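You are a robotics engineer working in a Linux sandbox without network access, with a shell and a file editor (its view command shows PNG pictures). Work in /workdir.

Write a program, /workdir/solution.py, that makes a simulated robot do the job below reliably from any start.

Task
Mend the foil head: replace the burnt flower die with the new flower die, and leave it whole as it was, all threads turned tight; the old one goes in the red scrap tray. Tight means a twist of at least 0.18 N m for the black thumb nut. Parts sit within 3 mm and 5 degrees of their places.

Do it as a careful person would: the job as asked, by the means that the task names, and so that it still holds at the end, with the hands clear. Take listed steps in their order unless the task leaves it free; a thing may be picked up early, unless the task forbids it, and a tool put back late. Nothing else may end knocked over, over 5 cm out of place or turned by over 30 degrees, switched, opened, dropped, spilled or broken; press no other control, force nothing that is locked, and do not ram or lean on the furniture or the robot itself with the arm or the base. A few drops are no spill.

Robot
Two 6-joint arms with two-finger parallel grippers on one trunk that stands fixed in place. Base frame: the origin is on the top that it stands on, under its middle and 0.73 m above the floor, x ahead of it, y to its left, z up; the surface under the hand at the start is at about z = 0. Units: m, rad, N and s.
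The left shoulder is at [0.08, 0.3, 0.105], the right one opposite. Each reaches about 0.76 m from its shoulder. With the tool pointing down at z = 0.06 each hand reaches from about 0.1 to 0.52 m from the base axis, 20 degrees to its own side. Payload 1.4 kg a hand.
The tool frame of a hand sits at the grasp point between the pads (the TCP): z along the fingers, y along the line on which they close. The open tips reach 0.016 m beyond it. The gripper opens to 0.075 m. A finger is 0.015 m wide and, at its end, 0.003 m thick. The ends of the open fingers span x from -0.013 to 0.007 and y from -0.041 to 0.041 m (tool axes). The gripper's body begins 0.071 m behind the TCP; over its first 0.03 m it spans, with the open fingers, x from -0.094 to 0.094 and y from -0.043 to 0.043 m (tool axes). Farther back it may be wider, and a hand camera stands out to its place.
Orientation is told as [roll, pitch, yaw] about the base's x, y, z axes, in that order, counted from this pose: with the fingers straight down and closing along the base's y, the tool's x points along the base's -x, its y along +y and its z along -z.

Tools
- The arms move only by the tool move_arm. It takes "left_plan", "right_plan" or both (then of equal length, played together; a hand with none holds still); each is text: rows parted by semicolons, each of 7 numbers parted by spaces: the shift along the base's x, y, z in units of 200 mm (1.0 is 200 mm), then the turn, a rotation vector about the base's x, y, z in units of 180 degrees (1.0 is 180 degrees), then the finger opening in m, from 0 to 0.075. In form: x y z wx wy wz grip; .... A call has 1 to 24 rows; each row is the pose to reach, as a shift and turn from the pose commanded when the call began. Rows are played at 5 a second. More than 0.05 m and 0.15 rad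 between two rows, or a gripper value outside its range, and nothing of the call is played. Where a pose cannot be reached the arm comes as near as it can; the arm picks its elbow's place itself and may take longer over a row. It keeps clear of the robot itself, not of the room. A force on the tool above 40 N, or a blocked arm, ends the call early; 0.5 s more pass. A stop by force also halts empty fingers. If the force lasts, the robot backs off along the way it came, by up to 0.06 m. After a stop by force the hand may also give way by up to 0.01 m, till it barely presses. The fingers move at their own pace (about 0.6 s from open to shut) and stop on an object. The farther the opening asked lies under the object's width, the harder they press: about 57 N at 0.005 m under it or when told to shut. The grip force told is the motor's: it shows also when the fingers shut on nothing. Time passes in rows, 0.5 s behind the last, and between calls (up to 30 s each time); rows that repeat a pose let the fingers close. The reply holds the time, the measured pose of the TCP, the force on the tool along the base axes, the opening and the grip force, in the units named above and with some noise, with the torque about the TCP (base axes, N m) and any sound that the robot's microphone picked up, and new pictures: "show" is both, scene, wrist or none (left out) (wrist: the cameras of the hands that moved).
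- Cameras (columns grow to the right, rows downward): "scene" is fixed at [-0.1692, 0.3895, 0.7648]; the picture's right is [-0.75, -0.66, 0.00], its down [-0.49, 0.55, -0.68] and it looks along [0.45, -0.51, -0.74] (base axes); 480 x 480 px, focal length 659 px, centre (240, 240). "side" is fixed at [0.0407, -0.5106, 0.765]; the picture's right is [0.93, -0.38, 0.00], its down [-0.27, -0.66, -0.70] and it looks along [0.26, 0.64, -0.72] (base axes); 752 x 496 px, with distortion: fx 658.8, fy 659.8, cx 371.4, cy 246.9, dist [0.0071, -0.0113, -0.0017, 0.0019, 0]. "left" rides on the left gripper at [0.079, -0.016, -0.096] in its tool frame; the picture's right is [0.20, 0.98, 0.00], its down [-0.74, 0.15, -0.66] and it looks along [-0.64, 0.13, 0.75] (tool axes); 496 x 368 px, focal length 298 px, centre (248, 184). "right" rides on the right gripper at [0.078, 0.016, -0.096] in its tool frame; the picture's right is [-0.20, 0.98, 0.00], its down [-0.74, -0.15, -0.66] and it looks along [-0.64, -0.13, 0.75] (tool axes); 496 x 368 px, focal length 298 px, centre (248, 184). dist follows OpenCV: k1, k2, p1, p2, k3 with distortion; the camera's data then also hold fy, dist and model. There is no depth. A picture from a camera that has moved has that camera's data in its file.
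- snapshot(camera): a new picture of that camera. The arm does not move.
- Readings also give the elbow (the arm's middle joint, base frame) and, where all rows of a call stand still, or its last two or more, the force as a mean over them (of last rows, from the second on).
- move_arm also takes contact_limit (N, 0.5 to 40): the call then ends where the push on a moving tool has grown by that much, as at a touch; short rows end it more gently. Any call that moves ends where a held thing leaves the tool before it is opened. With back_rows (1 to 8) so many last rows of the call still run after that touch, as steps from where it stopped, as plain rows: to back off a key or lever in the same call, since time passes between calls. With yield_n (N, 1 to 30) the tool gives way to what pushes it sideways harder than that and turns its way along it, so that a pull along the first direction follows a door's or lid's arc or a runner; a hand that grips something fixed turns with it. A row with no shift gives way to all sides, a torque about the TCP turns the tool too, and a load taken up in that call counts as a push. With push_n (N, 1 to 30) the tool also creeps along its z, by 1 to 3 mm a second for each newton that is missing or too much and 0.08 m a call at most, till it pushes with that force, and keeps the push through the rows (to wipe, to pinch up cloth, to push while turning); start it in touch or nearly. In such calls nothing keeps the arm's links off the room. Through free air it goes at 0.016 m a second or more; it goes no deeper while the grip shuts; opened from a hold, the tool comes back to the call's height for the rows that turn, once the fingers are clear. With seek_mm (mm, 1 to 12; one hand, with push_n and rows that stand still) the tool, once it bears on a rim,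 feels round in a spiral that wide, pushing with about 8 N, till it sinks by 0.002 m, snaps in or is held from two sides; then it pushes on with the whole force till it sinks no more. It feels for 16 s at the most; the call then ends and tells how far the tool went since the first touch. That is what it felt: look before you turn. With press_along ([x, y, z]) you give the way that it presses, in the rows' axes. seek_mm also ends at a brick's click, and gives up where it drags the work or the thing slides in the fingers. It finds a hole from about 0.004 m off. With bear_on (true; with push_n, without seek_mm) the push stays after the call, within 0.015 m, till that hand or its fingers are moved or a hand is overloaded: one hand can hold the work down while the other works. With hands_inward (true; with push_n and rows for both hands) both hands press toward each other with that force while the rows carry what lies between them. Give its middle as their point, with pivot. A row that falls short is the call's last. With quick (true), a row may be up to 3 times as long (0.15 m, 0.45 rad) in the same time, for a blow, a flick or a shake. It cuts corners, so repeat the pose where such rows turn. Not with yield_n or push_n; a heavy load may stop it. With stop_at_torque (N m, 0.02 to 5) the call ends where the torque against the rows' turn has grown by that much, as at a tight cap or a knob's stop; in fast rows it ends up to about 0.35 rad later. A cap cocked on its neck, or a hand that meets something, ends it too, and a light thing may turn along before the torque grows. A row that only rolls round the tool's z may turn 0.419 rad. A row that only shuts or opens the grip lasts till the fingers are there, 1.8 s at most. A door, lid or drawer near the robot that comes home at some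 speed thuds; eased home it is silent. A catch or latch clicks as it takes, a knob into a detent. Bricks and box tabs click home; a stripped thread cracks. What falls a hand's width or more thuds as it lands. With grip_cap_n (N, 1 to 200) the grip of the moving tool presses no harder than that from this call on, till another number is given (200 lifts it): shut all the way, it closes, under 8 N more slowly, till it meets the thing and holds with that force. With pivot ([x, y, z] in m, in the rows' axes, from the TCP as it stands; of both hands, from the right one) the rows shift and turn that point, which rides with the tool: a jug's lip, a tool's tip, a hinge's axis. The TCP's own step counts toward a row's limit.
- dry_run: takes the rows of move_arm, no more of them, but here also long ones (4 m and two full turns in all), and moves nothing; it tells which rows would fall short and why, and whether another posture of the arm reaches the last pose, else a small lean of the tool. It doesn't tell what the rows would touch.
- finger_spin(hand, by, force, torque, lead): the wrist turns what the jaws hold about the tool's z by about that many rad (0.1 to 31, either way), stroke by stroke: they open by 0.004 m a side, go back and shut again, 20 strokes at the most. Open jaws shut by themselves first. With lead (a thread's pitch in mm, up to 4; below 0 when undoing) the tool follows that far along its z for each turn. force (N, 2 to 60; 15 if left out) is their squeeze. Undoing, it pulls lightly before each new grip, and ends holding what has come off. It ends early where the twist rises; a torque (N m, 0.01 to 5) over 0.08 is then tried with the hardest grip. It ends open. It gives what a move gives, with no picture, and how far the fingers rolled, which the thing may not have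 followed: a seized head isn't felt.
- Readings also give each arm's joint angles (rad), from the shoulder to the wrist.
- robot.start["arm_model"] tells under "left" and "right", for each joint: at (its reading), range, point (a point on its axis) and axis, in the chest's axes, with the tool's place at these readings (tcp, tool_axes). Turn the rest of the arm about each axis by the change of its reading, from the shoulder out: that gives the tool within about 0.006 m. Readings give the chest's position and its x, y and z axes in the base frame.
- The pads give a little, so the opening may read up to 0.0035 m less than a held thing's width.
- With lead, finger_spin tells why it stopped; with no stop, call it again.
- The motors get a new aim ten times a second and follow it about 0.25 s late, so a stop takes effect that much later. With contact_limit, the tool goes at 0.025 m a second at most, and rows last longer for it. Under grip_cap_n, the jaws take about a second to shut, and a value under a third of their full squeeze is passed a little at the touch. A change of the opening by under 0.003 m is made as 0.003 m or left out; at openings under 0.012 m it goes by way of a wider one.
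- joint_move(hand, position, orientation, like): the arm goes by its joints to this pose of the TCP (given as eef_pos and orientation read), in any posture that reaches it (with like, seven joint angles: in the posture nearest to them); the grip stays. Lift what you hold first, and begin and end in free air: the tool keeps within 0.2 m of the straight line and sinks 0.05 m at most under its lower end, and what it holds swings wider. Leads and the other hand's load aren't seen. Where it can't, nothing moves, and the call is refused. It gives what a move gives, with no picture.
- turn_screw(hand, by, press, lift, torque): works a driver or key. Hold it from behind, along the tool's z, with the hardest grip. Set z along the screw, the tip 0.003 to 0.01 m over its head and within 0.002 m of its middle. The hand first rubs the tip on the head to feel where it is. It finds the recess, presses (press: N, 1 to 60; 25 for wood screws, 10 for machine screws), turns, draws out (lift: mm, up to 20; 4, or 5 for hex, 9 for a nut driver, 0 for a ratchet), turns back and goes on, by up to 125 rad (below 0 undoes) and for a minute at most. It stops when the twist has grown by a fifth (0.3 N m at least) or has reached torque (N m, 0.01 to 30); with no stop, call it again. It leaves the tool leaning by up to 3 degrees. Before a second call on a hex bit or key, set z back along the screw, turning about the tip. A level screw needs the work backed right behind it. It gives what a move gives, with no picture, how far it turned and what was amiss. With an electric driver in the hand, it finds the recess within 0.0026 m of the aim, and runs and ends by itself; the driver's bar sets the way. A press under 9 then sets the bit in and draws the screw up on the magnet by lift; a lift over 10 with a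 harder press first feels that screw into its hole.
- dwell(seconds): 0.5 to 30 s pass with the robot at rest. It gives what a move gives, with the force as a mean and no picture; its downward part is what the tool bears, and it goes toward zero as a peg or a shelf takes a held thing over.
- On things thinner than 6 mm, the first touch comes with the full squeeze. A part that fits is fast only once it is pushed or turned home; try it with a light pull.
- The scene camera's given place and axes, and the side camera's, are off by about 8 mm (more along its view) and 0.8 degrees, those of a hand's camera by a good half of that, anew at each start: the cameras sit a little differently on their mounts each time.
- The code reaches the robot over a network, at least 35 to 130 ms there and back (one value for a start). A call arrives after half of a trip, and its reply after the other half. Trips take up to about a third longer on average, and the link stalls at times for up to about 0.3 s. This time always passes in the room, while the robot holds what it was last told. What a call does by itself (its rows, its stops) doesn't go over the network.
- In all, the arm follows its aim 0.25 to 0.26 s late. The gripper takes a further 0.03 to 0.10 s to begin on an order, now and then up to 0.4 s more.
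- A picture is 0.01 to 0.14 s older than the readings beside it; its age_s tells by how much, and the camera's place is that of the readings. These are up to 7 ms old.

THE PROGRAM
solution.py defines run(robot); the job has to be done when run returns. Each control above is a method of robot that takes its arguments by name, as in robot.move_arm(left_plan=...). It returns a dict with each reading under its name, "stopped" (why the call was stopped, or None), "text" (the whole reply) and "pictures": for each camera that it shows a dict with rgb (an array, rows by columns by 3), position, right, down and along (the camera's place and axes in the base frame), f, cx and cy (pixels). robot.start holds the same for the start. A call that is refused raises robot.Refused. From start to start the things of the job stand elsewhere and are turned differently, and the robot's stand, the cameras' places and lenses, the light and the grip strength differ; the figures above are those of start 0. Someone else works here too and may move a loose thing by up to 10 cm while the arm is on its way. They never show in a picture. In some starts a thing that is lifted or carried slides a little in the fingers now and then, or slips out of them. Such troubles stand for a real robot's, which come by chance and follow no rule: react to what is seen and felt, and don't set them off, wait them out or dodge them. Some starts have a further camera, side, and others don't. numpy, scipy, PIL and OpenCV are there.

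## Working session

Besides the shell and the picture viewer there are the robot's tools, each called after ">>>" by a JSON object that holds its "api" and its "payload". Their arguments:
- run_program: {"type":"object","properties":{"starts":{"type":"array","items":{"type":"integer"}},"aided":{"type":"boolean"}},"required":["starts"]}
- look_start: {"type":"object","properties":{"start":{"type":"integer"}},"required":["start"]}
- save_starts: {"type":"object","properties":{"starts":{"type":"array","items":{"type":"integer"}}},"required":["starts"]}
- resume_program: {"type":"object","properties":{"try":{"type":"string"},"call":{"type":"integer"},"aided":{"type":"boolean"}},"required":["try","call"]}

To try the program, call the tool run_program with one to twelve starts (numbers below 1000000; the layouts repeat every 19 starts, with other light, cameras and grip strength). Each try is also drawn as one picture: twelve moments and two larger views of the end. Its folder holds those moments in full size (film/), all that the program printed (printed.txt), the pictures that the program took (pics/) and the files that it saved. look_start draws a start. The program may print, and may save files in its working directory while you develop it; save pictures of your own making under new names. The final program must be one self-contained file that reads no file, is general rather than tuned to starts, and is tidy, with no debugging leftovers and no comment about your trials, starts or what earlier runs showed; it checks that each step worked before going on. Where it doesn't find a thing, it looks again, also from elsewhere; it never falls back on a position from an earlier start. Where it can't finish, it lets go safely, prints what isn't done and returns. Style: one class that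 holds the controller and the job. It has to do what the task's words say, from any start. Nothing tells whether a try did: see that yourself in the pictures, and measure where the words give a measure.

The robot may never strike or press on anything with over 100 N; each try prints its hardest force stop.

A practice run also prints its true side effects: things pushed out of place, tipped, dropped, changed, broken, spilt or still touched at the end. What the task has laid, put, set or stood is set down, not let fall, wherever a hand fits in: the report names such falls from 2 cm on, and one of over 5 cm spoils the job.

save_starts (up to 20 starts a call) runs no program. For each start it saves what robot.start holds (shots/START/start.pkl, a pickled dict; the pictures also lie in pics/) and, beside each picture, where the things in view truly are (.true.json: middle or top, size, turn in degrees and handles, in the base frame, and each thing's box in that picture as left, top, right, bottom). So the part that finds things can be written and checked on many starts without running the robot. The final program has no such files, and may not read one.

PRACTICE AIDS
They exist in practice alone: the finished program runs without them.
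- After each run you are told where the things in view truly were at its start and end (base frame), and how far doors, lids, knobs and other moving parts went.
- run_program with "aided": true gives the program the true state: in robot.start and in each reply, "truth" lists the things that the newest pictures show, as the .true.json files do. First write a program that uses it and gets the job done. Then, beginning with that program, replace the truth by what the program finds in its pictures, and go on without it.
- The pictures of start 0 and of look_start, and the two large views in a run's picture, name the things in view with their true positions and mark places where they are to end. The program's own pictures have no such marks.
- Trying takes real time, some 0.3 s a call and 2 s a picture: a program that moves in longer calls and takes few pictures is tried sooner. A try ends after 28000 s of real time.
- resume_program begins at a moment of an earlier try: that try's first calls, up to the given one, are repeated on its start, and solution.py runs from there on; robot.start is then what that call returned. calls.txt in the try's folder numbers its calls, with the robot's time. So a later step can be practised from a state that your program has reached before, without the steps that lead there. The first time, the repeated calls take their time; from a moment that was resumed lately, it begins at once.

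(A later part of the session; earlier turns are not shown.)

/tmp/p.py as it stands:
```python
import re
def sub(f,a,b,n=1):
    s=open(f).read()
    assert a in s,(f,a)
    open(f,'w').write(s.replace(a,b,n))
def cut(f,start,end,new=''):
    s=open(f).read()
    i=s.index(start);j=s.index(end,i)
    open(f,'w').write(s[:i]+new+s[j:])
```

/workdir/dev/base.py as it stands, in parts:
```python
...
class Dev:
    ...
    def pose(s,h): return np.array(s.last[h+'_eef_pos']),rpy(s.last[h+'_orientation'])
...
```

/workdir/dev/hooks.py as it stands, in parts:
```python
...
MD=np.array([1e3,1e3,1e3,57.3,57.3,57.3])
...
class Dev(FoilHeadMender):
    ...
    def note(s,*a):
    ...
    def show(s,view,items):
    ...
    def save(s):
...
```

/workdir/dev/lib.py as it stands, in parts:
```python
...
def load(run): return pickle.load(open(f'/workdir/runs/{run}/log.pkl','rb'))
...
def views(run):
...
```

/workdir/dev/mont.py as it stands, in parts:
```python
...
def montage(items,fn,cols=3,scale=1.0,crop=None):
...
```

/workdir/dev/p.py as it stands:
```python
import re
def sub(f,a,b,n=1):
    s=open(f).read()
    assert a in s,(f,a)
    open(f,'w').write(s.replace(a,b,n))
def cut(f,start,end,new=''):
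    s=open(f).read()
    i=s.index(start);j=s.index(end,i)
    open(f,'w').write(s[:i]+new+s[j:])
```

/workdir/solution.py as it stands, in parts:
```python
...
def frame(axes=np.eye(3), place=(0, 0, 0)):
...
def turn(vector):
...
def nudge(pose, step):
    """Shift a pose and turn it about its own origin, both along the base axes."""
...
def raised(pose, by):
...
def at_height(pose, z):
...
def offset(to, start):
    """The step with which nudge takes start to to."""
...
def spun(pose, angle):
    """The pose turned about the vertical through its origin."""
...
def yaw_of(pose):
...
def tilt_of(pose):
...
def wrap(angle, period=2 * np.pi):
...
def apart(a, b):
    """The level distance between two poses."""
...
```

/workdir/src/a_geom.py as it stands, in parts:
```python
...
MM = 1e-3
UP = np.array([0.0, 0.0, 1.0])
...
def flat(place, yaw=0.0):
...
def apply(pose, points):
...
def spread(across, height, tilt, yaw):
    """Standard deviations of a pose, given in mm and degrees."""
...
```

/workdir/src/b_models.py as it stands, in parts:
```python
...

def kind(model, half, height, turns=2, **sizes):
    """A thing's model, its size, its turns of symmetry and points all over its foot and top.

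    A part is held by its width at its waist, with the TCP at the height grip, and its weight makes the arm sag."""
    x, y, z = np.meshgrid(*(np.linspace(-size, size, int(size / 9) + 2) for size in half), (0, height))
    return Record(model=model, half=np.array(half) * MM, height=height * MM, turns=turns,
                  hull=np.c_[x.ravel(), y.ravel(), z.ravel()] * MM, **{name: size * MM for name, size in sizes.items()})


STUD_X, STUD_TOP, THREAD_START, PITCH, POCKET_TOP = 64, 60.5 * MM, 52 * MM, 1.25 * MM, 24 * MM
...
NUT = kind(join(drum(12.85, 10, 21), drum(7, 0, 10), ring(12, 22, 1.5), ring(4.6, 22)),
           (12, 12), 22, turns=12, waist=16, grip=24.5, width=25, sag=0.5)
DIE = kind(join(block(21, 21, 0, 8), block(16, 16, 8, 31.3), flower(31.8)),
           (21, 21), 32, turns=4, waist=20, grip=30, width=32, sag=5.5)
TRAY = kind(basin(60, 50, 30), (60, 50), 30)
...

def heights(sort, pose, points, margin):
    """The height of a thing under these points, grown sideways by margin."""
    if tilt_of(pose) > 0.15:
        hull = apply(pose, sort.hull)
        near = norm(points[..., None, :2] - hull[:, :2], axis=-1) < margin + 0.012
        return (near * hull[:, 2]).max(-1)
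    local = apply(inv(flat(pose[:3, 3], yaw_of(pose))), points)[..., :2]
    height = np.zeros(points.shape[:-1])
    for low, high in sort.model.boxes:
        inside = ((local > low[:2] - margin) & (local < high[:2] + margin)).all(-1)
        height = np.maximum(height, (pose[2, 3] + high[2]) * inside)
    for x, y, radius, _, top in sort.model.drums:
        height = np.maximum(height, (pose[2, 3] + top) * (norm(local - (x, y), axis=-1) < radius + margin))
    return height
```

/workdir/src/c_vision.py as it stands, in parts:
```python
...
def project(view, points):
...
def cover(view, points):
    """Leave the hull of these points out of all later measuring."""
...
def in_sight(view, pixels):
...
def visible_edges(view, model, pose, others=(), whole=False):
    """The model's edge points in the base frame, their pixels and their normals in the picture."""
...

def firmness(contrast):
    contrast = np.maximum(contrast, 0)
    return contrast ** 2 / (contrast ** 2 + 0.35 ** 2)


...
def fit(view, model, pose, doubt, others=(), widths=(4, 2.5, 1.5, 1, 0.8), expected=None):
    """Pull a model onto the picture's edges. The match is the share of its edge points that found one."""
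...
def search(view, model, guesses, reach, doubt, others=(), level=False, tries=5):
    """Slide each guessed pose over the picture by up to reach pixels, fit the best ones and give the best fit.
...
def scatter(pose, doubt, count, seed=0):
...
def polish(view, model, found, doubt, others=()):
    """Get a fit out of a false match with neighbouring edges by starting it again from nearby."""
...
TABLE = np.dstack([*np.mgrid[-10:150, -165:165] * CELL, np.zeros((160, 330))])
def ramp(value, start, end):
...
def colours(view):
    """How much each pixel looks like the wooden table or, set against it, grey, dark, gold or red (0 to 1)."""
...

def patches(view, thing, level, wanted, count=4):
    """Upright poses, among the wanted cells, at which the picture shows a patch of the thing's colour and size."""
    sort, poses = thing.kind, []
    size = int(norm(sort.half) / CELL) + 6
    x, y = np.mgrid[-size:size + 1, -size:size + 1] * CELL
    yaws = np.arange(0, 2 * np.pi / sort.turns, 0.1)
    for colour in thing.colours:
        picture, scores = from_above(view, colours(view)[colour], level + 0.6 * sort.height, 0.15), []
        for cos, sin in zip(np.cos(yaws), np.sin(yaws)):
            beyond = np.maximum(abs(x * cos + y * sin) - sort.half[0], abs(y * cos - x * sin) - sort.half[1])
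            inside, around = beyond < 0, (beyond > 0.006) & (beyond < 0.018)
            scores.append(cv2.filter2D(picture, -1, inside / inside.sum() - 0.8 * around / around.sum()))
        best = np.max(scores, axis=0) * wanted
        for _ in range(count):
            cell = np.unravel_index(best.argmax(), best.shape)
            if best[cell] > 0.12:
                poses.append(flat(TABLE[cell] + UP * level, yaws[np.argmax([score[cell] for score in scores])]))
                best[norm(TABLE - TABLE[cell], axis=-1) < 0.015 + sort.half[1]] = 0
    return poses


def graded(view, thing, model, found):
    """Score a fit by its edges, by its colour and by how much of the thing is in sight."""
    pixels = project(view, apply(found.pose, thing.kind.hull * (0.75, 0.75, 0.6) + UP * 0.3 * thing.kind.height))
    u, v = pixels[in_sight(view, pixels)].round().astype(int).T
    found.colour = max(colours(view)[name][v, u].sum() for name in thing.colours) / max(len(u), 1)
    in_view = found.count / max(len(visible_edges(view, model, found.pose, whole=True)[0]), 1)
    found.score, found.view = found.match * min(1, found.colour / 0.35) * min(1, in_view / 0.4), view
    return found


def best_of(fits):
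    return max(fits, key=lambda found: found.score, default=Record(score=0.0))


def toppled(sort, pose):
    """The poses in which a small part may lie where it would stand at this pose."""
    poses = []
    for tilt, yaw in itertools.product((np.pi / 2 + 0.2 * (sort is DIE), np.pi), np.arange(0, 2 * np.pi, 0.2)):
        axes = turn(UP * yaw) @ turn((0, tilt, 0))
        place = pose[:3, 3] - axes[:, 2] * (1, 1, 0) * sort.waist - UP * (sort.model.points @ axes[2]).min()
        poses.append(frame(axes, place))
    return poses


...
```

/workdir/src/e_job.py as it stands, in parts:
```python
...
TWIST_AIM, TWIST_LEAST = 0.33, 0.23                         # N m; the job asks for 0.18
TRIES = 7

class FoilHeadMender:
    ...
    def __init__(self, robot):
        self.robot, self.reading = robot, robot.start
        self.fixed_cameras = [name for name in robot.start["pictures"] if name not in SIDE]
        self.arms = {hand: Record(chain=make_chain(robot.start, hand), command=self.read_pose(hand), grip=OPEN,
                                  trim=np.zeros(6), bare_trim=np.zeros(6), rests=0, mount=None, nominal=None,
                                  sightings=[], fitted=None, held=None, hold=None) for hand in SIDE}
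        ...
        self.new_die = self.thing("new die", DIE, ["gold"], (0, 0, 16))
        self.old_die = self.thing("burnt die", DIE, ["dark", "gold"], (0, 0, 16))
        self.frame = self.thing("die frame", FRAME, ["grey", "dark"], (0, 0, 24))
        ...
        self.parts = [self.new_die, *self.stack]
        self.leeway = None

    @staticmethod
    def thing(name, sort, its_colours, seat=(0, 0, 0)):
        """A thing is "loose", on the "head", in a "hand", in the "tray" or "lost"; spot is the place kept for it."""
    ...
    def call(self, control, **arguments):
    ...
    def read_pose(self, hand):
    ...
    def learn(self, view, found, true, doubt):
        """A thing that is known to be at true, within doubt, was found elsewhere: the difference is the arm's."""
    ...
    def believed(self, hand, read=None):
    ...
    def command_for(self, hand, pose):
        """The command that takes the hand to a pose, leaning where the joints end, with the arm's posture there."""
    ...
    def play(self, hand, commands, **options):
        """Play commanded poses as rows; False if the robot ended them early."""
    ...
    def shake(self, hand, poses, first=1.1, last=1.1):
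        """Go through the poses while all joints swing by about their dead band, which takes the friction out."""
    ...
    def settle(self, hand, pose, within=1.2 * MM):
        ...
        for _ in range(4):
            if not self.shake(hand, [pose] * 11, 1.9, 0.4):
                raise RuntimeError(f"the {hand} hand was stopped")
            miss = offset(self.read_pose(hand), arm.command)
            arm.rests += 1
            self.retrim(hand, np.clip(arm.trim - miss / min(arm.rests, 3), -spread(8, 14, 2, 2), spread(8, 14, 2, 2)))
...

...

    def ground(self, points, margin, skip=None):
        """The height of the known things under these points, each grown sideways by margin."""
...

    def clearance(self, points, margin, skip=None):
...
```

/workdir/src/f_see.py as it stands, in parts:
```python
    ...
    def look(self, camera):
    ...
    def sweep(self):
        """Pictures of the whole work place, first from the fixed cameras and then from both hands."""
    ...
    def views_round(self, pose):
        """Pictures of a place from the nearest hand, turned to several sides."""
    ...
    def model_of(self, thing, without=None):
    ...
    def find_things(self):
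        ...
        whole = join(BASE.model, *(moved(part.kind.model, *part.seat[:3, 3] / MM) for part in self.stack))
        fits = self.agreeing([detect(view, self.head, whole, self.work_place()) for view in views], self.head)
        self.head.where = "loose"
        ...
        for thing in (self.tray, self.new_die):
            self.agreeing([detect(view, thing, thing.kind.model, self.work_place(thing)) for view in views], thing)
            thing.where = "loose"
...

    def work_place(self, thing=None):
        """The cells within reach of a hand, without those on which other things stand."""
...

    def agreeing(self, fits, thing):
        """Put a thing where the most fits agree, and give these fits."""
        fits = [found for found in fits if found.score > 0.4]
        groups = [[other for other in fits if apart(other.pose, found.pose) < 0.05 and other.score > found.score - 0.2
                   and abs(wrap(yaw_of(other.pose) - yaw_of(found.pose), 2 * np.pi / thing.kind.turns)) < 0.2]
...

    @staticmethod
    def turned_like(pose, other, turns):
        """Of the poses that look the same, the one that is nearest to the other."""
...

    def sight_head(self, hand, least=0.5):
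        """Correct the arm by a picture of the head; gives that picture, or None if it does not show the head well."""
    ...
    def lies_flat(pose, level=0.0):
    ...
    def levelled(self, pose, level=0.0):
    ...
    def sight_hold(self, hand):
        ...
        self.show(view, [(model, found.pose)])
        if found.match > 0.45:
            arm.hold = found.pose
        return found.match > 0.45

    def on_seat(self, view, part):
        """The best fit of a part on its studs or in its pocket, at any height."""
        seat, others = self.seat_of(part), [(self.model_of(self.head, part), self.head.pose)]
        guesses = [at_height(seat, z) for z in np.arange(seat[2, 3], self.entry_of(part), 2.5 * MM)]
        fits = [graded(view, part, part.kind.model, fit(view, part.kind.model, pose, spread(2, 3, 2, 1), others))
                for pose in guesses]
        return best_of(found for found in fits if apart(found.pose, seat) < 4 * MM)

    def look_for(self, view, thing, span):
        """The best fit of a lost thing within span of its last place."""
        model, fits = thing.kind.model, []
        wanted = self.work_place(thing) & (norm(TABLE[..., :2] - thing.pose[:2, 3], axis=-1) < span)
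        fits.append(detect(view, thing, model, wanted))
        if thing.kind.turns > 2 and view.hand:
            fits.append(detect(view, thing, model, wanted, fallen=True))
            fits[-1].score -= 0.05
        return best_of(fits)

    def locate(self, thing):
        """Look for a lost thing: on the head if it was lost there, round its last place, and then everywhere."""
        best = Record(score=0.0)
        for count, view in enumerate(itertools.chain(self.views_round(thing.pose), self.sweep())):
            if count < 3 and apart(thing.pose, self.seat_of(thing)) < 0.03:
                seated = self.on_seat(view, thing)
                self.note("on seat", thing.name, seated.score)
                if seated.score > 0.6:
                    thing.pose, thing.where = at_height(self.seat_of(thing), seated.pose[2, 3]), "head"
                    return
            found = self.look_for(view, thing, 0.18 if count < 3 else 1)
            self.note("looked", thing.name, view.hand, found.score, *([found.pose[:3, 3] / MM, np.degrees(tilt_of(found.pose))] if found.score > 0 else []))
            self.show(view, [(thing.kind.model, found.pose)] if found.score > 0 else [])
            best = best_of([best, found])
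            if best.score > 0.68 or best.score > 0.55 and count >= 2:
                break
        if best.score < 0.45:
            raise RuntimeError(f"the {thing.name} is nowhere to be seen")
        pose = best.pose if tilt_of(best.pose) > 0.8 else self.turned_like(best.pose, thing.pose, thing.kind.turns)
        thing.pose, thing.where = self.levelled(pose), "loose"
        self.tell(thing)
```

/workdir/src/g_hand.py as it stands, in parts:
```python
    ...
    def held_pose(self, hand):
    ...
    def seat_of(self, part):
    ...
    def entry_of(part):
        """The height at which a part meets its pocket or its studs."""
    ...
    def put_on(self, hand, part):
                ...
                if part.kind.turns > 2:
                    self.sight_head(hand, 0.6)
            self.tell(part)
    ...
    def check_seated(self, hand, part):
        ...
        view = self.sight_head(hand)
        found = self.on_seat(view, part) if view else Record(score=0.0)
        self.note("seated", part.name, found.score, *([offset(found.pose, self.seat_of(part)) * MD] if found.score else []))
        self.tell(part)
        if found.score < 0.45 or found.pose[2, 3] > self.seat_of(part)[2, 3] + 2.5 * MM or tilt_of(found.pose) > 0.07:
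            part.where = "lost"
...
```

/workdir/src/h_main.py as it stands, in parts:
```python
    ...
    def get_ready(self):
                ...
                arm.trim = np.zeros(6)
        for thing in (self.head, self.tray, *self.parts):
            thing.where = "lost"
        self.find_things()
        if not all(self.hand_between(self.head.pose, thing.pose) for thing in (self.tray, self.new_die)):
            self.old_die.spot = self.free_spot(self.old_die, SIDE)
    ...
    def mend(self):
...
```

```bash
cd /workdir/dev && python3 - <<'EOF'
from PIL import Image
from mont import montage
L=[('20',274),('20',276),('28',269),('28',283),('25',310),('25',321),('27',286),('27',341),('27',350)]
montage([(f'{s}:{i}',Image.open(f'/workdir/runs/018_start{s}/v{i:03d}.jpg')) for s,i in L],'/tmp/m.png',3,.55)
EOF
cd ../runs; sed -n '/^324 part/,/^352/p' 018_start27/notes.txt | cut -c1-200; grep -B12 -A6 TROUBLE 018_start26/notes.txt | cut -c1-160
```

```text
324 part burnt die 0.751 0.751 0.667 339 [0.3 -1.8 0.2 -0.1 -0.0 -1.1]
325 travel right [250.0 -330.0 150.0] top 150 miss [1.2 -0.7 -1.1 0.3 0.2 0.1]
327 dry left 5 every row is in reach
329 travel left [137.1 -102.5 85.0] top 149 miss [1.4 1.7 -1.1 1.0 -0.7 -0.3]
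330 part burnt die 0.666 0.666 0.77 291 [-12.3 -0.9 1.4 -1.5 0.6 0.5]
331 dry left 2 every row is in reach
332 travel left [124.7 -103.4 55.0] top 85.2 miss [0.9 -2.3 2.1 -0.8 -0.5 -0.5]
333 part burnt die 0.629 0.629 0.822 326 [0.6 -1.6 -0.7 1.3 0.9 -0.2]
334 dry left 2 every row is in reach
335 travel left [125.0 -105.5 52.0] top 53.1 miss [0.6 -3.0 -0.5 -0.3 -0.2 0.4]
337 settle left [-0.1 1.8 17.0 -1.0 -0.9 0.0]
338 settle left [-0.0 1.9 16.4 -0.9 -1.0 0.2]
339 settle left [-0.0 1.8 16.1 -0.5 -1.0 -0.1]
340 settle left [0.3 1.7 16.1 -0.3 -0.7 0.0]
341 part burnt die 0.593 0.593 0.847 307 [-0.2 -0.1 -2.4 1.2 0.7 0.1]
342 grasp [0.4 1.9 20.4 -0.3 -0.9 -0.2]
343 closed burnt die 0
343 TROUBLE the fingers missed the burnt die
348 travel left [250.0 330.0 150.0] top 150 miss [-0.0 -0.3 14.8 0.6 -1.2 0.3]
349 travel right [126.6 -100.7 135.0] top 152 miss [-0.6 -0.6 0.8 0.2 -0.4 0.1]
350 looked burnt die right 0.646 [141.9 -108.3 27.1] 174
351 travel right [163.7 -117.2 135.0] top 135 miss [0.6 0.1 -1.3 -0.1 0.1 0.3]
352 looked burnt die right 0.846 [146.4 -105.2 1.7] 0.499
266 travel left [303.5 9.5 105.0] top 105 miss [-2.4 1.3 -4.9 0.7 0.9 0.0]
267 head left 0.684 630 [-0.6 -0.4 0.4 0.2 -0.4 -0.1]
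268 travel left [303.5 9.5 90.0] top 110 miss [-0.2 0.2 -5.9 0.1 0.5 0.2]
269 head left 0.654 621 [-0.1 0.6 -0.4 -0.1 -0.4 0.1]
271 settle left [0.2 -0.5 0.2 0.0 -0.1 0.0]
272 head left 0.655 584 [0.0 0.3 -0.2 0.0 -0.7 0.1]
272 grasp [0.2 -0.4 0.7 0.0 -0.3 0.0]
273 closed burnt die 31.9
275 hold burnt die 0.485 212 [-0.9 -0.1 1.0 0.8 2.5 -0.2] [-0.5 -0.1 31.7]
276 dry left 4 every row is in reach
277 travel left [158.8 180.4 76.6] top 106 miss [-1.1 1.1 -7.2 -0.3 0.8 0.5]
278 part scrap tray 0.427 0.427 0.78 131 [5.4 9.0 6.0 1.6 -0.6 0.5]
278 TROUBLE the scrap tray is not where it was
279 travel left [195.3 139.3 135.0] top 135 miss [-1.6 1.9 -2.9 -0.4 0.4 -0.5]
280 looked scrap tray left 0.823 [175.8 178.9 -6.0] 4.1
280    truth [([0.18, 0.188, 0.015], -98.0, 0)]
281 dry left 3 every row is in reach
283 travel left [248.1 359.7 44.6] top 138 miss [0.3 2.2 -5.6 -0.0 -0.2 0.2]
284 hold burnt die 0.64 212 [-0.0 0.1 0.2 0.1 0.1 0.2] [-0.5 -0.1 31.8]
--
375 settle left [-0.3 0.4 -2.2 0.2 0.1 0.2]
376 settle left [0.4 -0.3 -0.2 0.0 0.0 -0.0]
377 hold die frame 0.652 171 [0.1 -0.0 -0.1 0.2 -0.2 0.0] [-1.1 -0.2 19.9]
377    truth [([0.311, 0.021, 0.069], -90.0, 1)]
378 pressed 0 54.7 [1.7 -2.5 -0.6]
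379 pressed 0 43.6 [-0.6 2.0 -2.9]
380 pressed 0 34.2 [-0.6 0.0 -1.5]
381 pressed 0 26.9 [-1.1 1.9 -2.6]
382 pressed 0 26.4 [-1.9 1.1 -1.5]
386 head left 0.668 450 [0.3 0.1 -0.1 -0.2 -0.1 -0.0]
386 seated die frame 0.774 [-0.4 -0.5 1.7 0.9 4.2 0.1]
386    truth [([0.31, 0.02, 0.029], -90.0, 0)]
386 TROUBLE the die frame does not sit in its place
389 travel left [277.8 40.1 135.0] top 135 miss [-4.5 4.2 1.4 0.2 0.9 0.4]
390 on seat die frame 0.835
391 travel left [297.2 220.5 74.0] top 134 miss [1.4 -1.3 -2.9 -0.2 -0.2 -0.1]
392 part foil guide 0.714 0.714 0.688 271 [0.3 0.2 -0.2 -0.7 0.8 0.1]
393 travel left [297.5 220.8 44.0] top 76.9 miss [-0.5 0.2 -2.4 -0.0 -0.1 -0.1]
394 part foil guide 0.701 0.701 0.709 274 [0.1 -0.1 -0.1 -0.3 0.1 -0.0]
```

View /tmp/m.png

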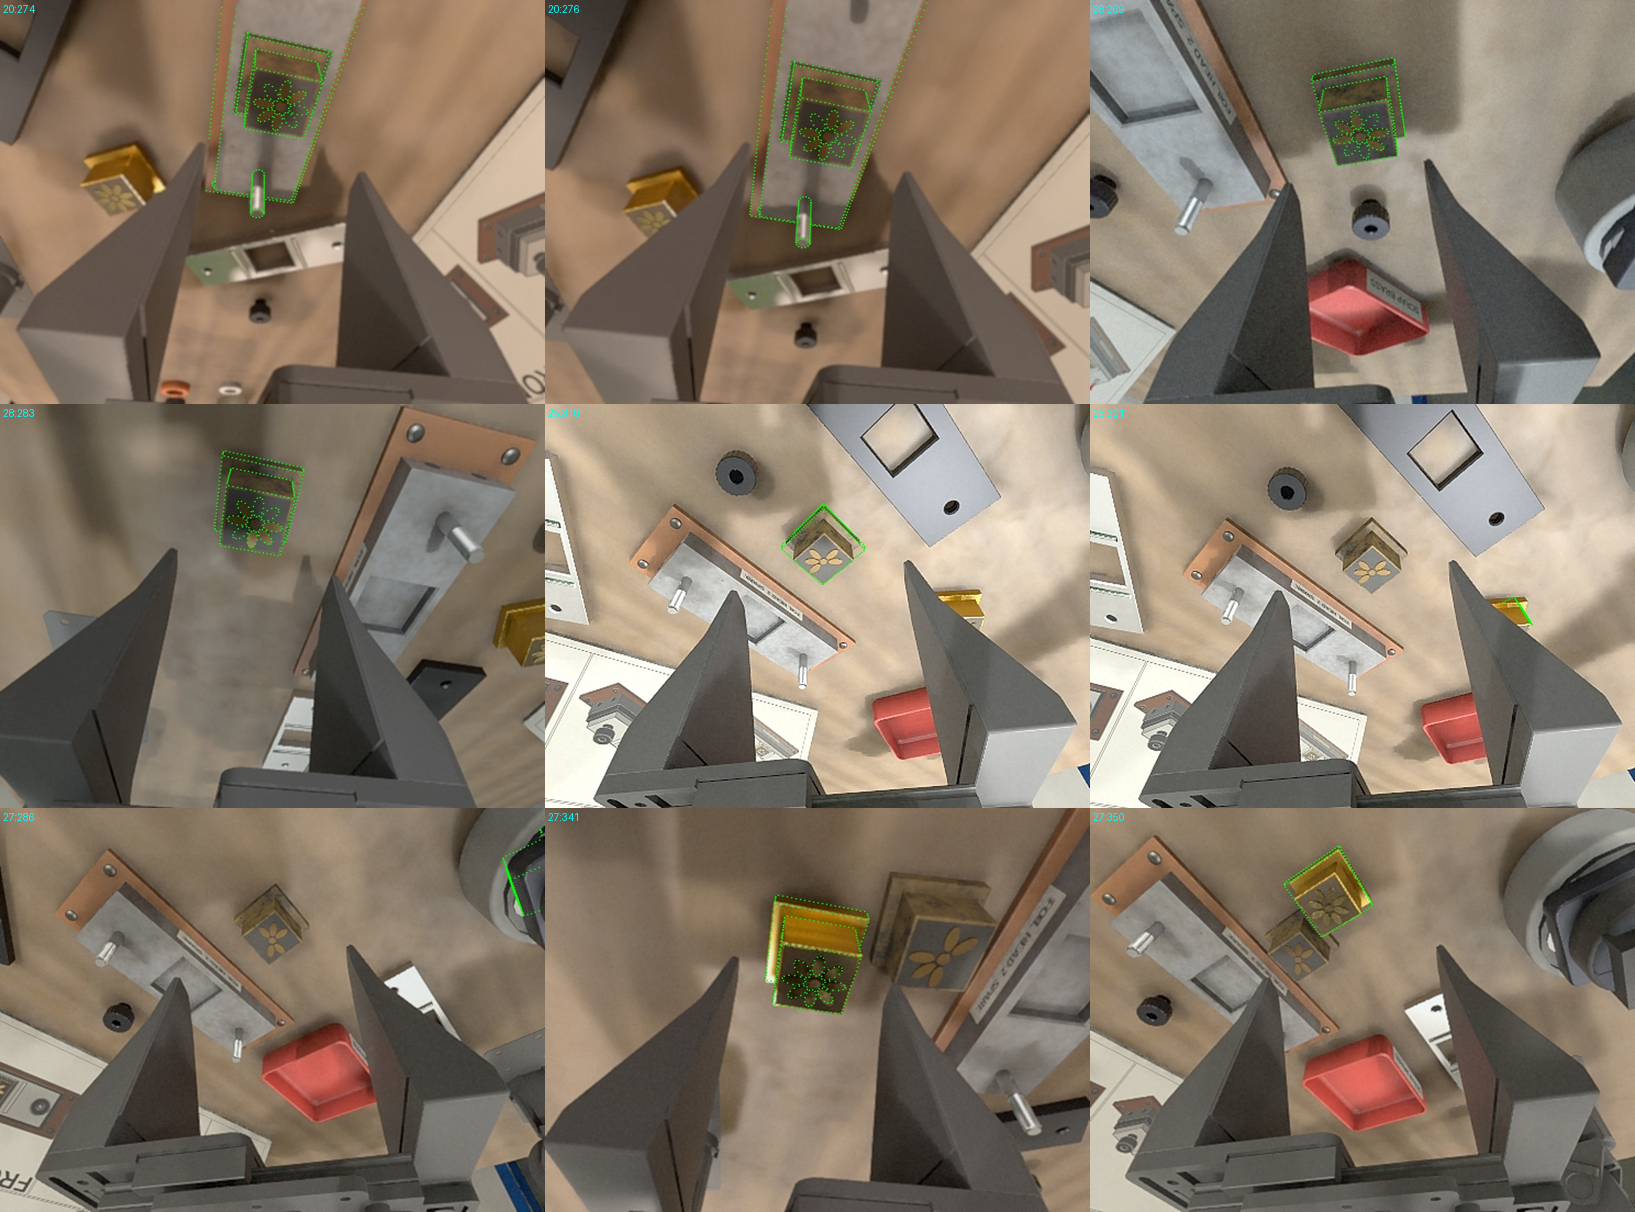

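```bash
cd /workdir/dev && cat >> lib.py <<'EOF'
def truth_at(log,i,name):
    for n,k,o in log[i::-1]:
        l=[t for t in o.get('truth') or [] if name in t['name'] and 'centre' in t]
        if l: return l
    return []
def world_shift(run):
    m=re.search(r'init foil head \[(\S+) (\S+)\] (\S+)',open(f'/workdir/runs/{run}/notes.txt').read())
    return np.array([float(m[1]),float(m[2]),0])*MM
EOF
cat > diecol.py <<'EOF'
exec(open('/workdir/dev/lib.py').read())
import os
for run in sys.argv[1:]:
    log=load(run);V=views(run);sh=world_shift(run);out={'burnt':[],'new flower':[]}
    for i,v in V.items():
        if v.tool is None or i<32: continue
        for t in log[i][2].get('truth') or []:
            nm=[n for n in out if n in t['name']]
            if not nm or 'centre' not in t or t['centre'][2]>0.021: continue
            T=flat(np.array(t['centre'])+sh-UP*.016,np.radians(t['yaw']))
            if norm(T[:3,3]-v.pose[:3,3])>.3 or len(visible_edges(v,DIE.model,T)[0])<250 or len(out[nm[0]])>14: continue
            f=search(v,DIE.model,[T],20,spread(10,4,1.5,5))
            if f.match<.4: continue
            pts=apply(f.pose,DIE.hull*(.75,.75,.6)+UP*.3*DIE.height);px=project(v,pts);u,w=px[in_sight(v,px)].round().astype(int).T
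            c=colours(v)
            out[nm[0]].append((c['gold'][w,u].mean(),c['dark'][w,u].mean(),f.match))
    for n in out:
        a=np.array(out[n])
        if len(a): print(run,n[:5],len(a),'gold',np.round(np.percentile(a[:,0],[0,50,100]),2),'dark',np.round(np.percentile(a[:,1],[0,50,100]),2),'m',np.round(np.percentile(a[:,2],[0,50]),2))
EOF
python3 diecol.py 018_start2{0,1,2,4,5,6,7,8} 017_start29
```

```text
018_start20 new f 4 gold [0.45 0.58 0.71] dark [0.   0.05 0.21] m [0.53 0.75]
018_start21 burnt 1 gold [0.11 0.11 0.11] dark [0.93 0.93 0.93] m [0.65 0.65]
018_start21 new f 3 gold [0.67 0.73 0.74] dark [0.44 0.47 0.6 ] m [0.71 0.72]
018_start22 burnt 11 gold [0.03 0.15 0.19] dark [0.31 0.6  0.88] m [0.53 0.65]
018_start22 new f 10 gold [0.6  0.73 0.89] dark [0.18 0.34 0.74] m [0.69 0.72]
018_start24 burnt 1 gold [0.02 0.02 0.02] dark [0.14 0.14 0.14] m [0.59 0.59]
018_start24 new f 4 gold [0.46 0.57 0.69] dark [0.07 0.42 0.68] m [0.81 0.85]
018_start25 burnt 15 gold [0.07 0.11 0.29] dark [0.18 0.41 0.86] m [0.5 0.7]
018_start25 new f 15 gold [0.39 0.52 0.78] dark [0.   0.24 0.6 ] m [0.64 0.8 ]
018_start26 burnt 5 gold [0.05 0.09 0.18] dark [0.52 0.62 0.87] m [0.62 0.65]
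018_start26 new f 7 gold [0.67 0.72 0.79] dark [0.07 0.23 0.63] m [0.75 0.83]
018_start27 burnt 15 gold [0.05 0.15 0.24] dark [0.14 0.52 0.96] m [0.51 0.63]
018_start27 new f 15 gold [0.44 0.67 0.85] dark [0.08 0.56 0.9 ] m [0.53 0.66]
018_start28 burnt 15 gold [0.04 0.09 0.25] dark [0.39 0.48 0.95] m [0.47 0.61]
018_start28 new f 15 gold [0.59 0.75 0.83] dark [0.02 0.21 0.45] m [0.61 0.72]
017_start29 burnt 12 gold [0.02 0.04 0.07] dark [0.28 0.7  0.89] m [0.69 0.7 ]
017_start29 new f 1 gold [0.51 0.51 0.51] dark [0.04 0.04 0.04] m [0.69 0.69]
```

```bash
cd /workdir && cat > /tmp/e.py <<'EOF'
exec(open('/workdir/dev/p.py').read())
B='src/b_models.py';E='src/e_job.py';F='src/f_see.py';G='src/g_hand.py';H='src/h_main.py';C='src/c_vision.py'
# ---- vision
sub(C,'''def firmness(''','''def explain(view, model, pose, others):
    """Leave the edges of a known thing out of all later measuring."""
    _, pixels, normals = visible_edges(view, model, pose, others)
    along = 3 * normals[:, ::-1] * (1, -1)
    cv2.polylines(view.open, np.stack([pixels - along, pixels + along], 1).round().astype(np.int32), False, 0, 2)


def firmness(''')
cut(C,'def graded(','def best_of','''def graded(view, thing, model, found):
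    """Score a fit by its edges, by its colour and by how much of the thing is in sight. Only the new die shines."""
    pixels = project(view, apply(found.pose, thing.kind.hull * (0.75, 0.75, 0.6) + UP * 0.3 * thing.kind.height))
    u, v = pixels[in_sight(view, pixels)].round().astype(int).T
    own, gold = (np.max([colours(view)[name][v, u] for name in names], axis=0).sum() / max(len(u), 1)
                 for names in (thing.colours, ["gold"]))
    colour = ramp(own, 0, 0.3)
    if thing.kind is DIE:
        colour *= ramp(gold, 0.2, 0.36) if "gold" in thing.colours else ramp(gold, 0.45, 0.32)
    in_view = found.count / max(len(visible_edges(view, model, found.pose, whole=True)[0]), 1)
    found.score, found.view = found.match * colour * min(1, in_view / 0.4), view
    return found


''')
cut(C,'def toppled(','\0','') if False else None
s=open(C).read();i=s.index('def toppled(')
open(C,'w').write(s[:i]+'''def toppled(sort, pose, tilt):
    """A small part that has fallen over where it would stand at this pose."""
    axes = pose[:3, :3] @ turn((0, tilt, 0))
    return frame(axes, pose[:3, 3] - axes[:, 2] * (1, 1, 0) * sort.waist - UP * (sort.model.points @ axes[2]).min())


def detect(view, thing, model, wanted, others=(), tilt=0.0):
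    """Fits of a thing that stands on one of the wanted cells, or has fallen over there by tilt."""
    sort, fits = thing.kind, []
    for pose in patches(view, thing, wanted):
        reach = int(0.016 * view.focal[0] / norm(pose[:3, 3] - view.pose[:3, 3])) // 2 * 2
        guesses = ([toppled(sort, spun(pose, yaw), tilt) for yaw in np.arange(0, 2 * np.pi, 0.17)] if tilt else
                   [spun(pose, i * 0.003 / sort.half[0]) for i in range(-5, 6)])
        found = search(view, model, guesses, reach, spread(10, 5, 6 if tilt else 2, 6), others, level=True)
        fits.append(graded(view, thing, model, found))
    return fits
''')
sub(C,'def patches(view, thing, level, wanted, count=4):','def patches(view, thing, wanted, count=4):')
sub(C,'level + 0.6 * sort.height','0.6 * sort.height')
sub(C,'flat(TABLE[cell] + UP * level, ','flat(TABLE[cell], ')
# ---- models
sub(B,'def kind(model, half, height, turns=2, **sizes):','def kind(model, half, height, turns=2, falls=(), **sizes):')
sub(B,'''    """A thing's model, its size, its turns of symmetry and points all over its foot and top.
''','''    """A thing's model, size, turns of symmetry, the tilts at which it can lie, and points over its foot and top.
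''')
sub(B,'turns=turns,\n','turns=turns, falls=falls,\n')
sub(B,'(12, 12), 22, turns=12,','(12, 12), 22, turns=12, falls=(1.05, 1.57, 3.14),')
sub(B,'(21, 21), 32, turns=4,','(21, 21), 32, turns=4, falls=(1.78, 3.14),')
sub(B,'''def heights(''','''def tipped(sort, pose, ground):
    """How a part comes to rest when it is let down from a level pose: it tips till its middle can sink no lower."""
    x, y = np.meshgrid(*(np.linspace(0.5 * MM - size, size - 0.5 * MM, int(size / 0.0025) + 2) for size in sort.half))
    sole = np.c_[x.ravel(), y.ravel(), np.full(x.size, MM)]
    sole = sole[(heights(sort, np.eye(4), sole, 0) > 0) & (norm(abs(sole[:, :2]) - (STUD_X * MM, 0), axis=1) > 5.6 * MM)]
    slopes = np.reshape(np.mgrid[-9:10, -9:10].T, (-1, 2)) / 9
    slopes = slopes * (0.3 + abs(slopes)) * (min(0.7, 0.032 / sort.half[0]), 0.7)
    needed = (ground(apply(pose, sole)) - slopes @ sole[:, :2].T).max(1)
    along, across = np.arctan(slopes[needed.argmin()])
    return at_height(pose @ frame(turn((across, -along, 0))), needed.min())


def heights(''')
# ---- job
sub(E,'DIE, ["dark", "gold"]','DIE, ["dark", "grey"]')
sub(E,'''            if not self.shake(hand, [pose] * 11, 1.9, 0.4):
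                raise RuntimeError(f"the {hand} hand was stopped")
            miss = offset(self.read_pose(hand), arm.command)
''','''            free = self.shake(hand, [pose] * 11, 1.9, 0.4)
            miss = offset(self.read_pose(hand), arm.command)
            if not free or norm(miss[:3]) > 9 * MM:
                raise RuntimeError(f"something is in the way of the {hand} hand")
''')
sub(E,'''        for thing in (self.head, self.tray, *self.parts):
            if thing is not skip and thing.where not in ("hand", "lost"):
                height = np.maximum(height, heights(thing.kind, thing.pose, points, margin))
''','''        for thing in self.placed(skip):
            height = np.maximum(height, heights(thing.kind, thing.pose, points, margin))
''')
sub(E,'''    def ground(self''','''    def placed(self, skip=None):
        """The things that lie in known places."""
        return [thing for thing in (self.head, self.tray, *self.parts)
                if thing is not skip and thing.where not in ("hand", "lost")]

    def ground(self''')
sub(F,'''fits = self.agreeing([detect(view, self.head, whole, self.work_place()) for view in views], self.head)''',
      '''fits = self.agreeing(views, self.head, whole)''')
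sub(F,'''self.agreeing([detect(view, thing, thing.kind.model, self.work_place(thing)) for view in views], thing)''',
      '''self.agreeing(views, thing, thing.kind.model)''')
sub(F,'''    def agreeing(self, fits, thing):
        """Put a thing where the most fits agree, and give these fits."""
        fits = [found for found in fits if found.score > 0.4]
''','''    def agreeing(self, views, thing, model):
        """Put a thing where the most pictures agree that it is, and give their fits."""
        fits = [best_of(detect(view, thing, model, self.work_place(thing))) for view in views]
        fits = [found for found in fits if found.score > FAIR]
''')
cut(F,'    def sight_head(','    @staticmethod\n    def lies_flat','''    def align(self, view, least=FAIR, wide=False):
        """Correct the arm and the view by how the picture shows the head; False if it does not show it well."""
        model, pose = self.model_of(self.head), self.head.pose
        found = fit(view, model, pose, spread(4, 4, 1.5, 1.5), view.held)
        if wide and found.match < 0.66:
            doubt = spread(20, 20, 5, 5)
            wider = polish(view, model, search(view, model, scatter(pose, spread(0, 7, 2.3, 3), 40), 60, doubt), doubt)
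            found = wider if wider.match > found.match + 0.03 else found
        self.note("head", view.hand, found.match, found.count, offset(pose @ inv(found.pose) @ view.tool, view.tool) * MD)
        self.show(view, [(model, found.pose)] + view.held)
        if found.match < least or found.count < 150:
            return False
        self.learn(view, found, pose, np.zeros(6))
        view.pose, view.tool = (pose @ inv(found.pose) @ place for place in (view.pose, view.tool))
        return True

    def sight_head(self, hand, least=FAIR):
        view = self.look(hand)
        return view if self.align(view, least, wide=not view.held) else None

    def others(self, view, thing):
        """What may hide a thing in this picture."""
        return view.held + [(other.kind.model, other.pose) for other in self.placed(thing)]

    def single_out(self, view, thing):
        """Take the edges of the known things out of a picture, so that they are not mistaken for this thing's."""
        self.align(view, 0.5)
        for other in self.placed(thing):
            explain(view, other.kind.model, other.pose, self.others(view, other))

    def sight_thing(self, hand, thing):
        """Find a loose thing near where it is thought to be; if it is not there, it counts as lost."""
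        view, model, level = self.look(hand), thing.kind.model, 4 * MM * (thing.where == "tray")
        if view.held:
            cover(view, apply(view.held[0][1], self.arms[hand].held.kind.hull))
        if self.lies_flat(thing.pose, level):
            guesses, reach, doubt = scatter(thing.pose, spread(0, 3, 1, 3), 16), 30, spread(10, 4, 1.5, 5)
        else:
            self.single_out(view, thing)
            guesses, reach, doubt = scatter(thing.pose, spread(0, 3, 4, 4), 50), 16, spread(6, 4, 6, 6)
        found = graded(view, thing, model, search(view, model, guesses, reach, doubt, self.others(view, thing)))
        self.note("part", thing.name, found.match, found.score, found.count, offset(found.pose, thing.pose) * MD)
        self.show(view, [(model, found.pose)])
        if found.score < FAIR:
            thing.where = "lost"
            raise RuntimeError(f"the {thing.name} is not where it was")
        if self.lies_flat(thing.pose, level) and self.lies_flat(found.pose, level) and thing is not self.tray:
            self.learn(view, found, flat((*found.pose[:2, 3], level), yaw_of(found.pose)), spread(50, 1, 1, 30))
        thing.pose = self.levelled(self.believed(hand, view.read) @ inv(view.tool) @ found.pose, level)

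''')
sub(F,'''        if found.match > 0.45:
            arm.hold = found.pose
        return found.match > 0.45''','''        if found.match > FAIR:
            arm.hold = found.pose
        return found.match > FAIR''')
sub(E,'TRIES = 7','FAIR = 0.38                                                 # least score of a fit that is believed\nTRIES = 7')
s=open(F).read();i=s.index('    def on_seat(')
open(F,'w').write(s[:i]+'''    def on_seat(self, view, part):
        """Fits of a part on its studs or in its pocket, at any height."""
        seat, model = self.seat_of(part), part.kind.model
        fits = [fit(view, model, at_height(seat, z), spread(2, 3, 2, 1), self.others(view, part))
                for z in np.arange(seat[2, 3], self.entry_of(part), 2.5 * MM)]
        return [graded(view, part, model, found) for found in fits if self.is_on_seat(part, found.pose)]

    def is_on_seat(self, part, pose):
        seat = self.seat_of(part)
        return (apart(pose, seat) < 3.5 * MM and tilt_of(pose) < 0.12 and pose[2, 3] < self.entry_of(part) - 2 * MM
                and (part.kind is NUT or abs(wrap(yaw_of(pose) - yaw_of(seat), 2 * np.pi / part.kind.turns)) < 0.05))

    # ---- looking for what is lost

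    def fallen_on_things(self, part, near):
        """Poses in which a part that dropped near here may rest on other things or lean against them."""
        sort, poses = part.kind, []
        for draw in self.chance.normal(size=(2500, 4)) * self.chance.choice((0.25, 1), (2500, 1)):
            pose = flat((*(near[:2, 3] + 0.03 * draw[:2]), 0), yaw_of(near) + draw[2] * (9 if sort.falls else 0.35))
            if self.ground(apply(pose, sort.hull), 0, part).any():
                if sort.falls and self.chance.random() < 0.7:
                    pose = toppled(sort, pose, self.chance.choice(sort.falls))
                    poses.append(raised(pose, -self.clearance(apply(pose, sort.model.points), 0, part)))
                else:
                    poses.append(tipped(sort, pose, lambda points: self.ground(points, 0, part)))
        return poses

    def candidates(self, view, thing, near, span):
        """Fits of a lost thing on the table within span of a place, but not those of its look-alikes."""
        wanted = self.work_place(thing) & (norm(TABLE[..., :2] - near[:2, 3], axis=-1) < span)
        alike = [other for other in self.placed(thing) if other.kind.turns == thing.kind.turns]
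        return [found for tilt in (0, *thing.kind.falls)
                for found in detect(view, thing, thing.kind.model, wanted, self.others(view, thing), tilt)
                if found.score > FAIR and not any(apart(found.pose, other.pose) < 0.024 for other in alike)]

    def weighed(self, thing, pose, views):
        """How well these pictures bear out that a thing is at this pose."""
        model, size = thing.kind.model, len(thing.kind.model.points)
        fits = [graded(view, thing, model, search(view, model, [pose], 6, spread(3, 3, 3, 3), self.others(view, thing)))
                for view in views]
        steps = [offset(found.pose, pose) for found in fits if found.score > FAIR and found.count > 0.15 * size]
        return Record(pose=nudge(pose, np.mean(steps or [np.zeros(6)], axis=0)), witnesses=len(steps),
                      score=sum((found.score - 0.3) * found.count / size for found in fits))

    def examine(self, thing, near):
        """The pose of a lost thing that best explains three pictures of a place."""
        views, model, fits = list(self.views_round(near)), thing.kind.model, []
        for view in views:
            self.single_out(view, thing)
        guesses = self.fallen_on_things(thing, near) if thing is not self.tray else []
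        for view in views:
            fits += self.candidates(view, thing, near, 0.2)
            if apart(near, self.seat_of(thing)) < 0.05:
                fits += self.on_seat(view, thing)
            for some in filter(None, (guesses[0::3], guesses[1::3], guesses[2::3])):
                found = search(view, model, some, 10, spread(8, 8, 10, 8), self.others(view, thing), tries=6)
                fits.append(polish(view, model, found, spread(8, 8, 10, 8), self.others(view, thing)))
        poses = [found.pose for found in fits if found.match > FAIR]
        best = best_of(self.weighed(thing, pose, views) for pose in poses)
        if best.score > 0:
            best = best_of([best, self.weighed(thing, best.pose, views)])
            self.note("examined", thing.name, len(guesses), len(poses), best.score, best.witnesses, best.pose[:3, 3] / MM, np.degrees(tilt_of(best.pose)))
        self.show(views[0], [(model, best.pose)] if best.score > 0 else [])
        self.show(views[1], [(model, best.pose)] if best.score > 0 else [])
        self.show(views[2], [(model, best.pose)] if best.score > 0 else [])
        return best

    def locate(self, thing):
        """Look for a lost thing round its last place and then wherever a picture hints at it, till two agree."""
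        hints = (best_of(self.candidates(view, thing, thing.pose, 1)) for view in self.sweep())
        visited = []
        for found in itertools.chain([Record(pose=thing.pose, score=1)], hints):
            while found.score > 0 and all(apart(found.pose, pose) > 0.025 for pose in visited):
                visited.append(found.pose)
                found = self.examine(thing, found.pose)
                if found.score > 0.25 and found.witnesses > 1:
                    pose = found.pose if thing.kind.falls else self.turned_like(found.pose, thing.pose, 2)
                    seated = self.is_on_seat(thing, pose)
                    thing.pose = at_height(self.seat_of(thing), pose[2, 3]) if seated else self.levelled(pose)
                    thing.where = "head" if seated else "loose"
                    self.tell(thing)
                    return
        raise RuntimeError(f"the {thing.name} is nowhere to be seen")
''')
sub(E,'        self.leeway = None\n','        self.leeway, self.chance = None, np.random.default_rng(0)\n')
sub(G,'found = self.on_seat(view, part) if view else Record(score=0.0)','found = best_of(self.on_seat(view, part) if view else [])')
sub(G,'''if found.score < 0.45 or found.pose[2, 3] > self.seat_of(part)[2, 3] + 2.5 * MM or tilt_of(found.pose) > 0.07:''','''if found.score < FAIR or found.pose[2, 3] > self.seat_of(part)[2, 3] + 2.5 * MM:''')
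sub(G,'self.sight_head(hand, 0.6)','self.sight_head(hand, 0.55)')
EOF
python3 /tmp/e.py && cat dev/det.py && cat > dev/e11.py <<'EOF'
class Drop(Dev):
    """practice only: lets each part go once on its way, to exercise the recovery"""
    def __init__(s,robot):
        super().__init__(robot);s.rng=np.random.default_rng(int(abs(robot.start['left_eef_pos'][0])*1e6)+SEED);s.done=set();s.step=None
    def persist(s,step,*part):
        s.step=(step.__name__,id(part[0]) if part else 0);s.note('STEP',step.__name__,*[p.name for p in part]);return super().persist(step,*part)
    def follow(s,hand,poses,**o):
        arm=s.arms[hand]
        if arm.held and s.step not in s.done and len(poses)>5 and apart(poses[0],poses[-1])>.04 and arm.held.name in WHICH:
            s.done.add(s.step)
            if s.rng.random()<CHANCE:
                k=s.rng.integers(1,len(poses));super().follow(hand,poses[:k])
                s.note('DROP',arm.held.name,s.held_pose(hand)[:3,3]*1e3)
                rows=[s.command_for(hand,p)[0] for p in (poses[k:]+[poses[-1]]*2)[:2]]
                arm.grip=min(.075,arm.held.kind.width+.012);s.play(hand,rows if s.rng.random()<.5 else [arm.command]*2);arm.grip=0.0
                s.play(hand,[arm.command]*2)
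        return super().follow(hand,poses,**o)
    def tell(s,part):
        for c in s.fixed_cameras: s.call('snapshot',camera=c)
        super().tell(part)
def run(robot):
    d=Drop(robot)
    import builtins,io,contextlib
    buf=io.StringIO()
    try:
        with contextlib.redirect_stdout(buf): d.mend()
        print(buf.getvalue().count('Mishap'),'mishaps;',buf.getvalue().split('\n')[-2][:90])
    except Exception: d.note(traceback.format_exc());print(traceback.format_exc()[-200:])
    finally: d.save()
SEED=0;CHANCE=1.0;WHICH=('thumb nut','die frame','foil guide','new die','burnt die')
EOF
cat > mk.sh <<'EOF'
#!/bin/bash
cd /workdir && cat src/[a-h]_*.py dev/hooks.py dev/e10.py $( [ -n "$1" ] && echo dev/$1.py ) > solution.py && python3 -c "import ast;ast.parse(open('solution.py').read())"; python3 -m pyflakes solution.py 2>/dev/null | head
EOF
./mk.sh e11
```

```text
exec(open('/workdir/dev/lib.py').read())
import json,time
HEAD=join(BASE.model,moved(DIE.model,0,0,16),moved(FRAME.model,0,0,24),moved(GUIDE.model,0,0,34),pair(moved(NUT.model,0,0,44),64))
TH={'guide':(Record(kind=BASE,colours=('grey',)),HEAD),'tray':(Record(kind=TRAY,colours=('red',)),TRAY.model),'new flower':(Record(kind=DIE,colours=('gold',)),DIE.model)}
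def truth(n):
    T={}
    for f in glob.glob(f'/workdir/shots/{n}/pics/*.true.json'):
        j=json.load(open(f));j=j if isinstance(j,list) else [x for v in j.values() if isinstance(v,list) for x in v]
        for t in j:
            for k in TH:
                if k in t['name'] and 'centre' in t: T[k]=t
    return T
if __name__=='__main__':
  W=(TABLE[...,0]<.5)&(abs(TABLE[...,1])<.55)
  for n in range(19):
    s=pickle.load(open(f'/workdir/shots/{n}/start.pkl','rb'));T=truth(n);out=[];t0=time.time()
    for cam in ('scene','side'):
        p=s['pictures'][cam];v=make_view(p,camera_pose(p))
        for k,(th,M) in TH.items():
            f=detect(v,th,M,W)
            if f.score==0 or k not in T: out.append('      -       ');continue
            out.append('%.2f %4.0f %4.0f'%(f.score,norm(f.pose[:2,3]-T[k]['centre'][:2])*1e3,np.degrees(wrap(yaw_of(f.pose)-np.radians(T[k]['yaw']),2*np.pi/th.kind.turns))))
    print('%2d'%n,'|'.join(out),'%.1f'%(time.time()-t0))
```

```bash
cd /workdir/dev && sed -i 's/f=detect(v,th,M,W)/f=best_of(detect(v,th,M,W))/' det.py && python3 det.py | cut -c1-100
```

```text
 0 0.72   10   -0|0.35   85  -81|0.66   11    0|0.56    1   -0|0.81   19   -1|      -        3.6
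 1 0.66    1   -0|0.76    1    0|0.68    1   -2|0.73    3    0|0.85    6   -0|0.50    7    1 3.7
 2 0.68    9    0|0.79    8    1|0.69   12    2|0.64    9    0|0.88    8    0|0.46    9    5 3.6
 3 0.60   20   -0|0.16   60  -89|0.56   17   -0|0.66    3   -0|0.91    4    0|0.59    3   -1 3.4
 4 0.67   36    1|0.64   48    4|0.58   29    1|0.64   13    0|      -       |0.50    7    1 3.2
 5 0.65    7    1|0.75    6    1|0.49   10   -2|0.60   15   -0|0.70   16    3|0.46   13   -1 3.4
 6 0.67   17   -1|0.46   15   89|0.45    6   -3|0.61    8    0|0.84   10    0|0.54   11    1 3.5
 7 0.67   14   -0|0.56   22   82|0.56   14   -2|0.66    8   -0|0.77    7    2|0.44    7    1 3.6
 8 0.24  249  -88|0.78   20   -1|0.72   23   -1|0.57    4   -1|0.82    8    1|0.54   10    1 3.6
 9 0.64   17    0|0.84   15   -0|0.60   10    1|0.67    7   -0|0.85   12   -0|0.49   12   -4 3.5
10 0.78   15    1|0.85   23    1|0.27   11   -3|0.62    5   -0|0.76    9    3|0.51    8   -2 3.6
11 0.64   15   -0|0.87   14    1|0.65   19   -0|0.64    4   -0|0.71   12    0|0.51    3    1 3.5
12 0.17  375   81|0.87   15    0|0.55   23    2|0.68   15    0|0.65   18    2|0.64   16    1 3.7
13 0.75   22    0|0.86   32   -1|0.73   24    1|0.64    5    0|0.78    5    2|0.51    6    0 3.5
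14 0.73    4    0|0.78    4   -0|0.64    8    0|0.75    7   -0|0.83    7   -0|0.42    7    0 3.4
15 0.65   29    0|0.39   58   85|0.50   24   -1|0.64   18   -0|0.87   17   -1|0.49   14    0 3.4
16 0.74   13    0|0.80   17    0|0.20   11    0|0.61    3    0|0.88    1    1|0.44    2    0 3.2
17 0.59   21   -0|0.47   18   -1|0.59    8    2|0.66   16   -0|0.78   14   -0|0.50   15    3 3.5
18 0.74   13    0|0.80   10    1|0.59   24   -0|0.63    8    1|0.74   10    1|0.44    8   -1 3.4
```

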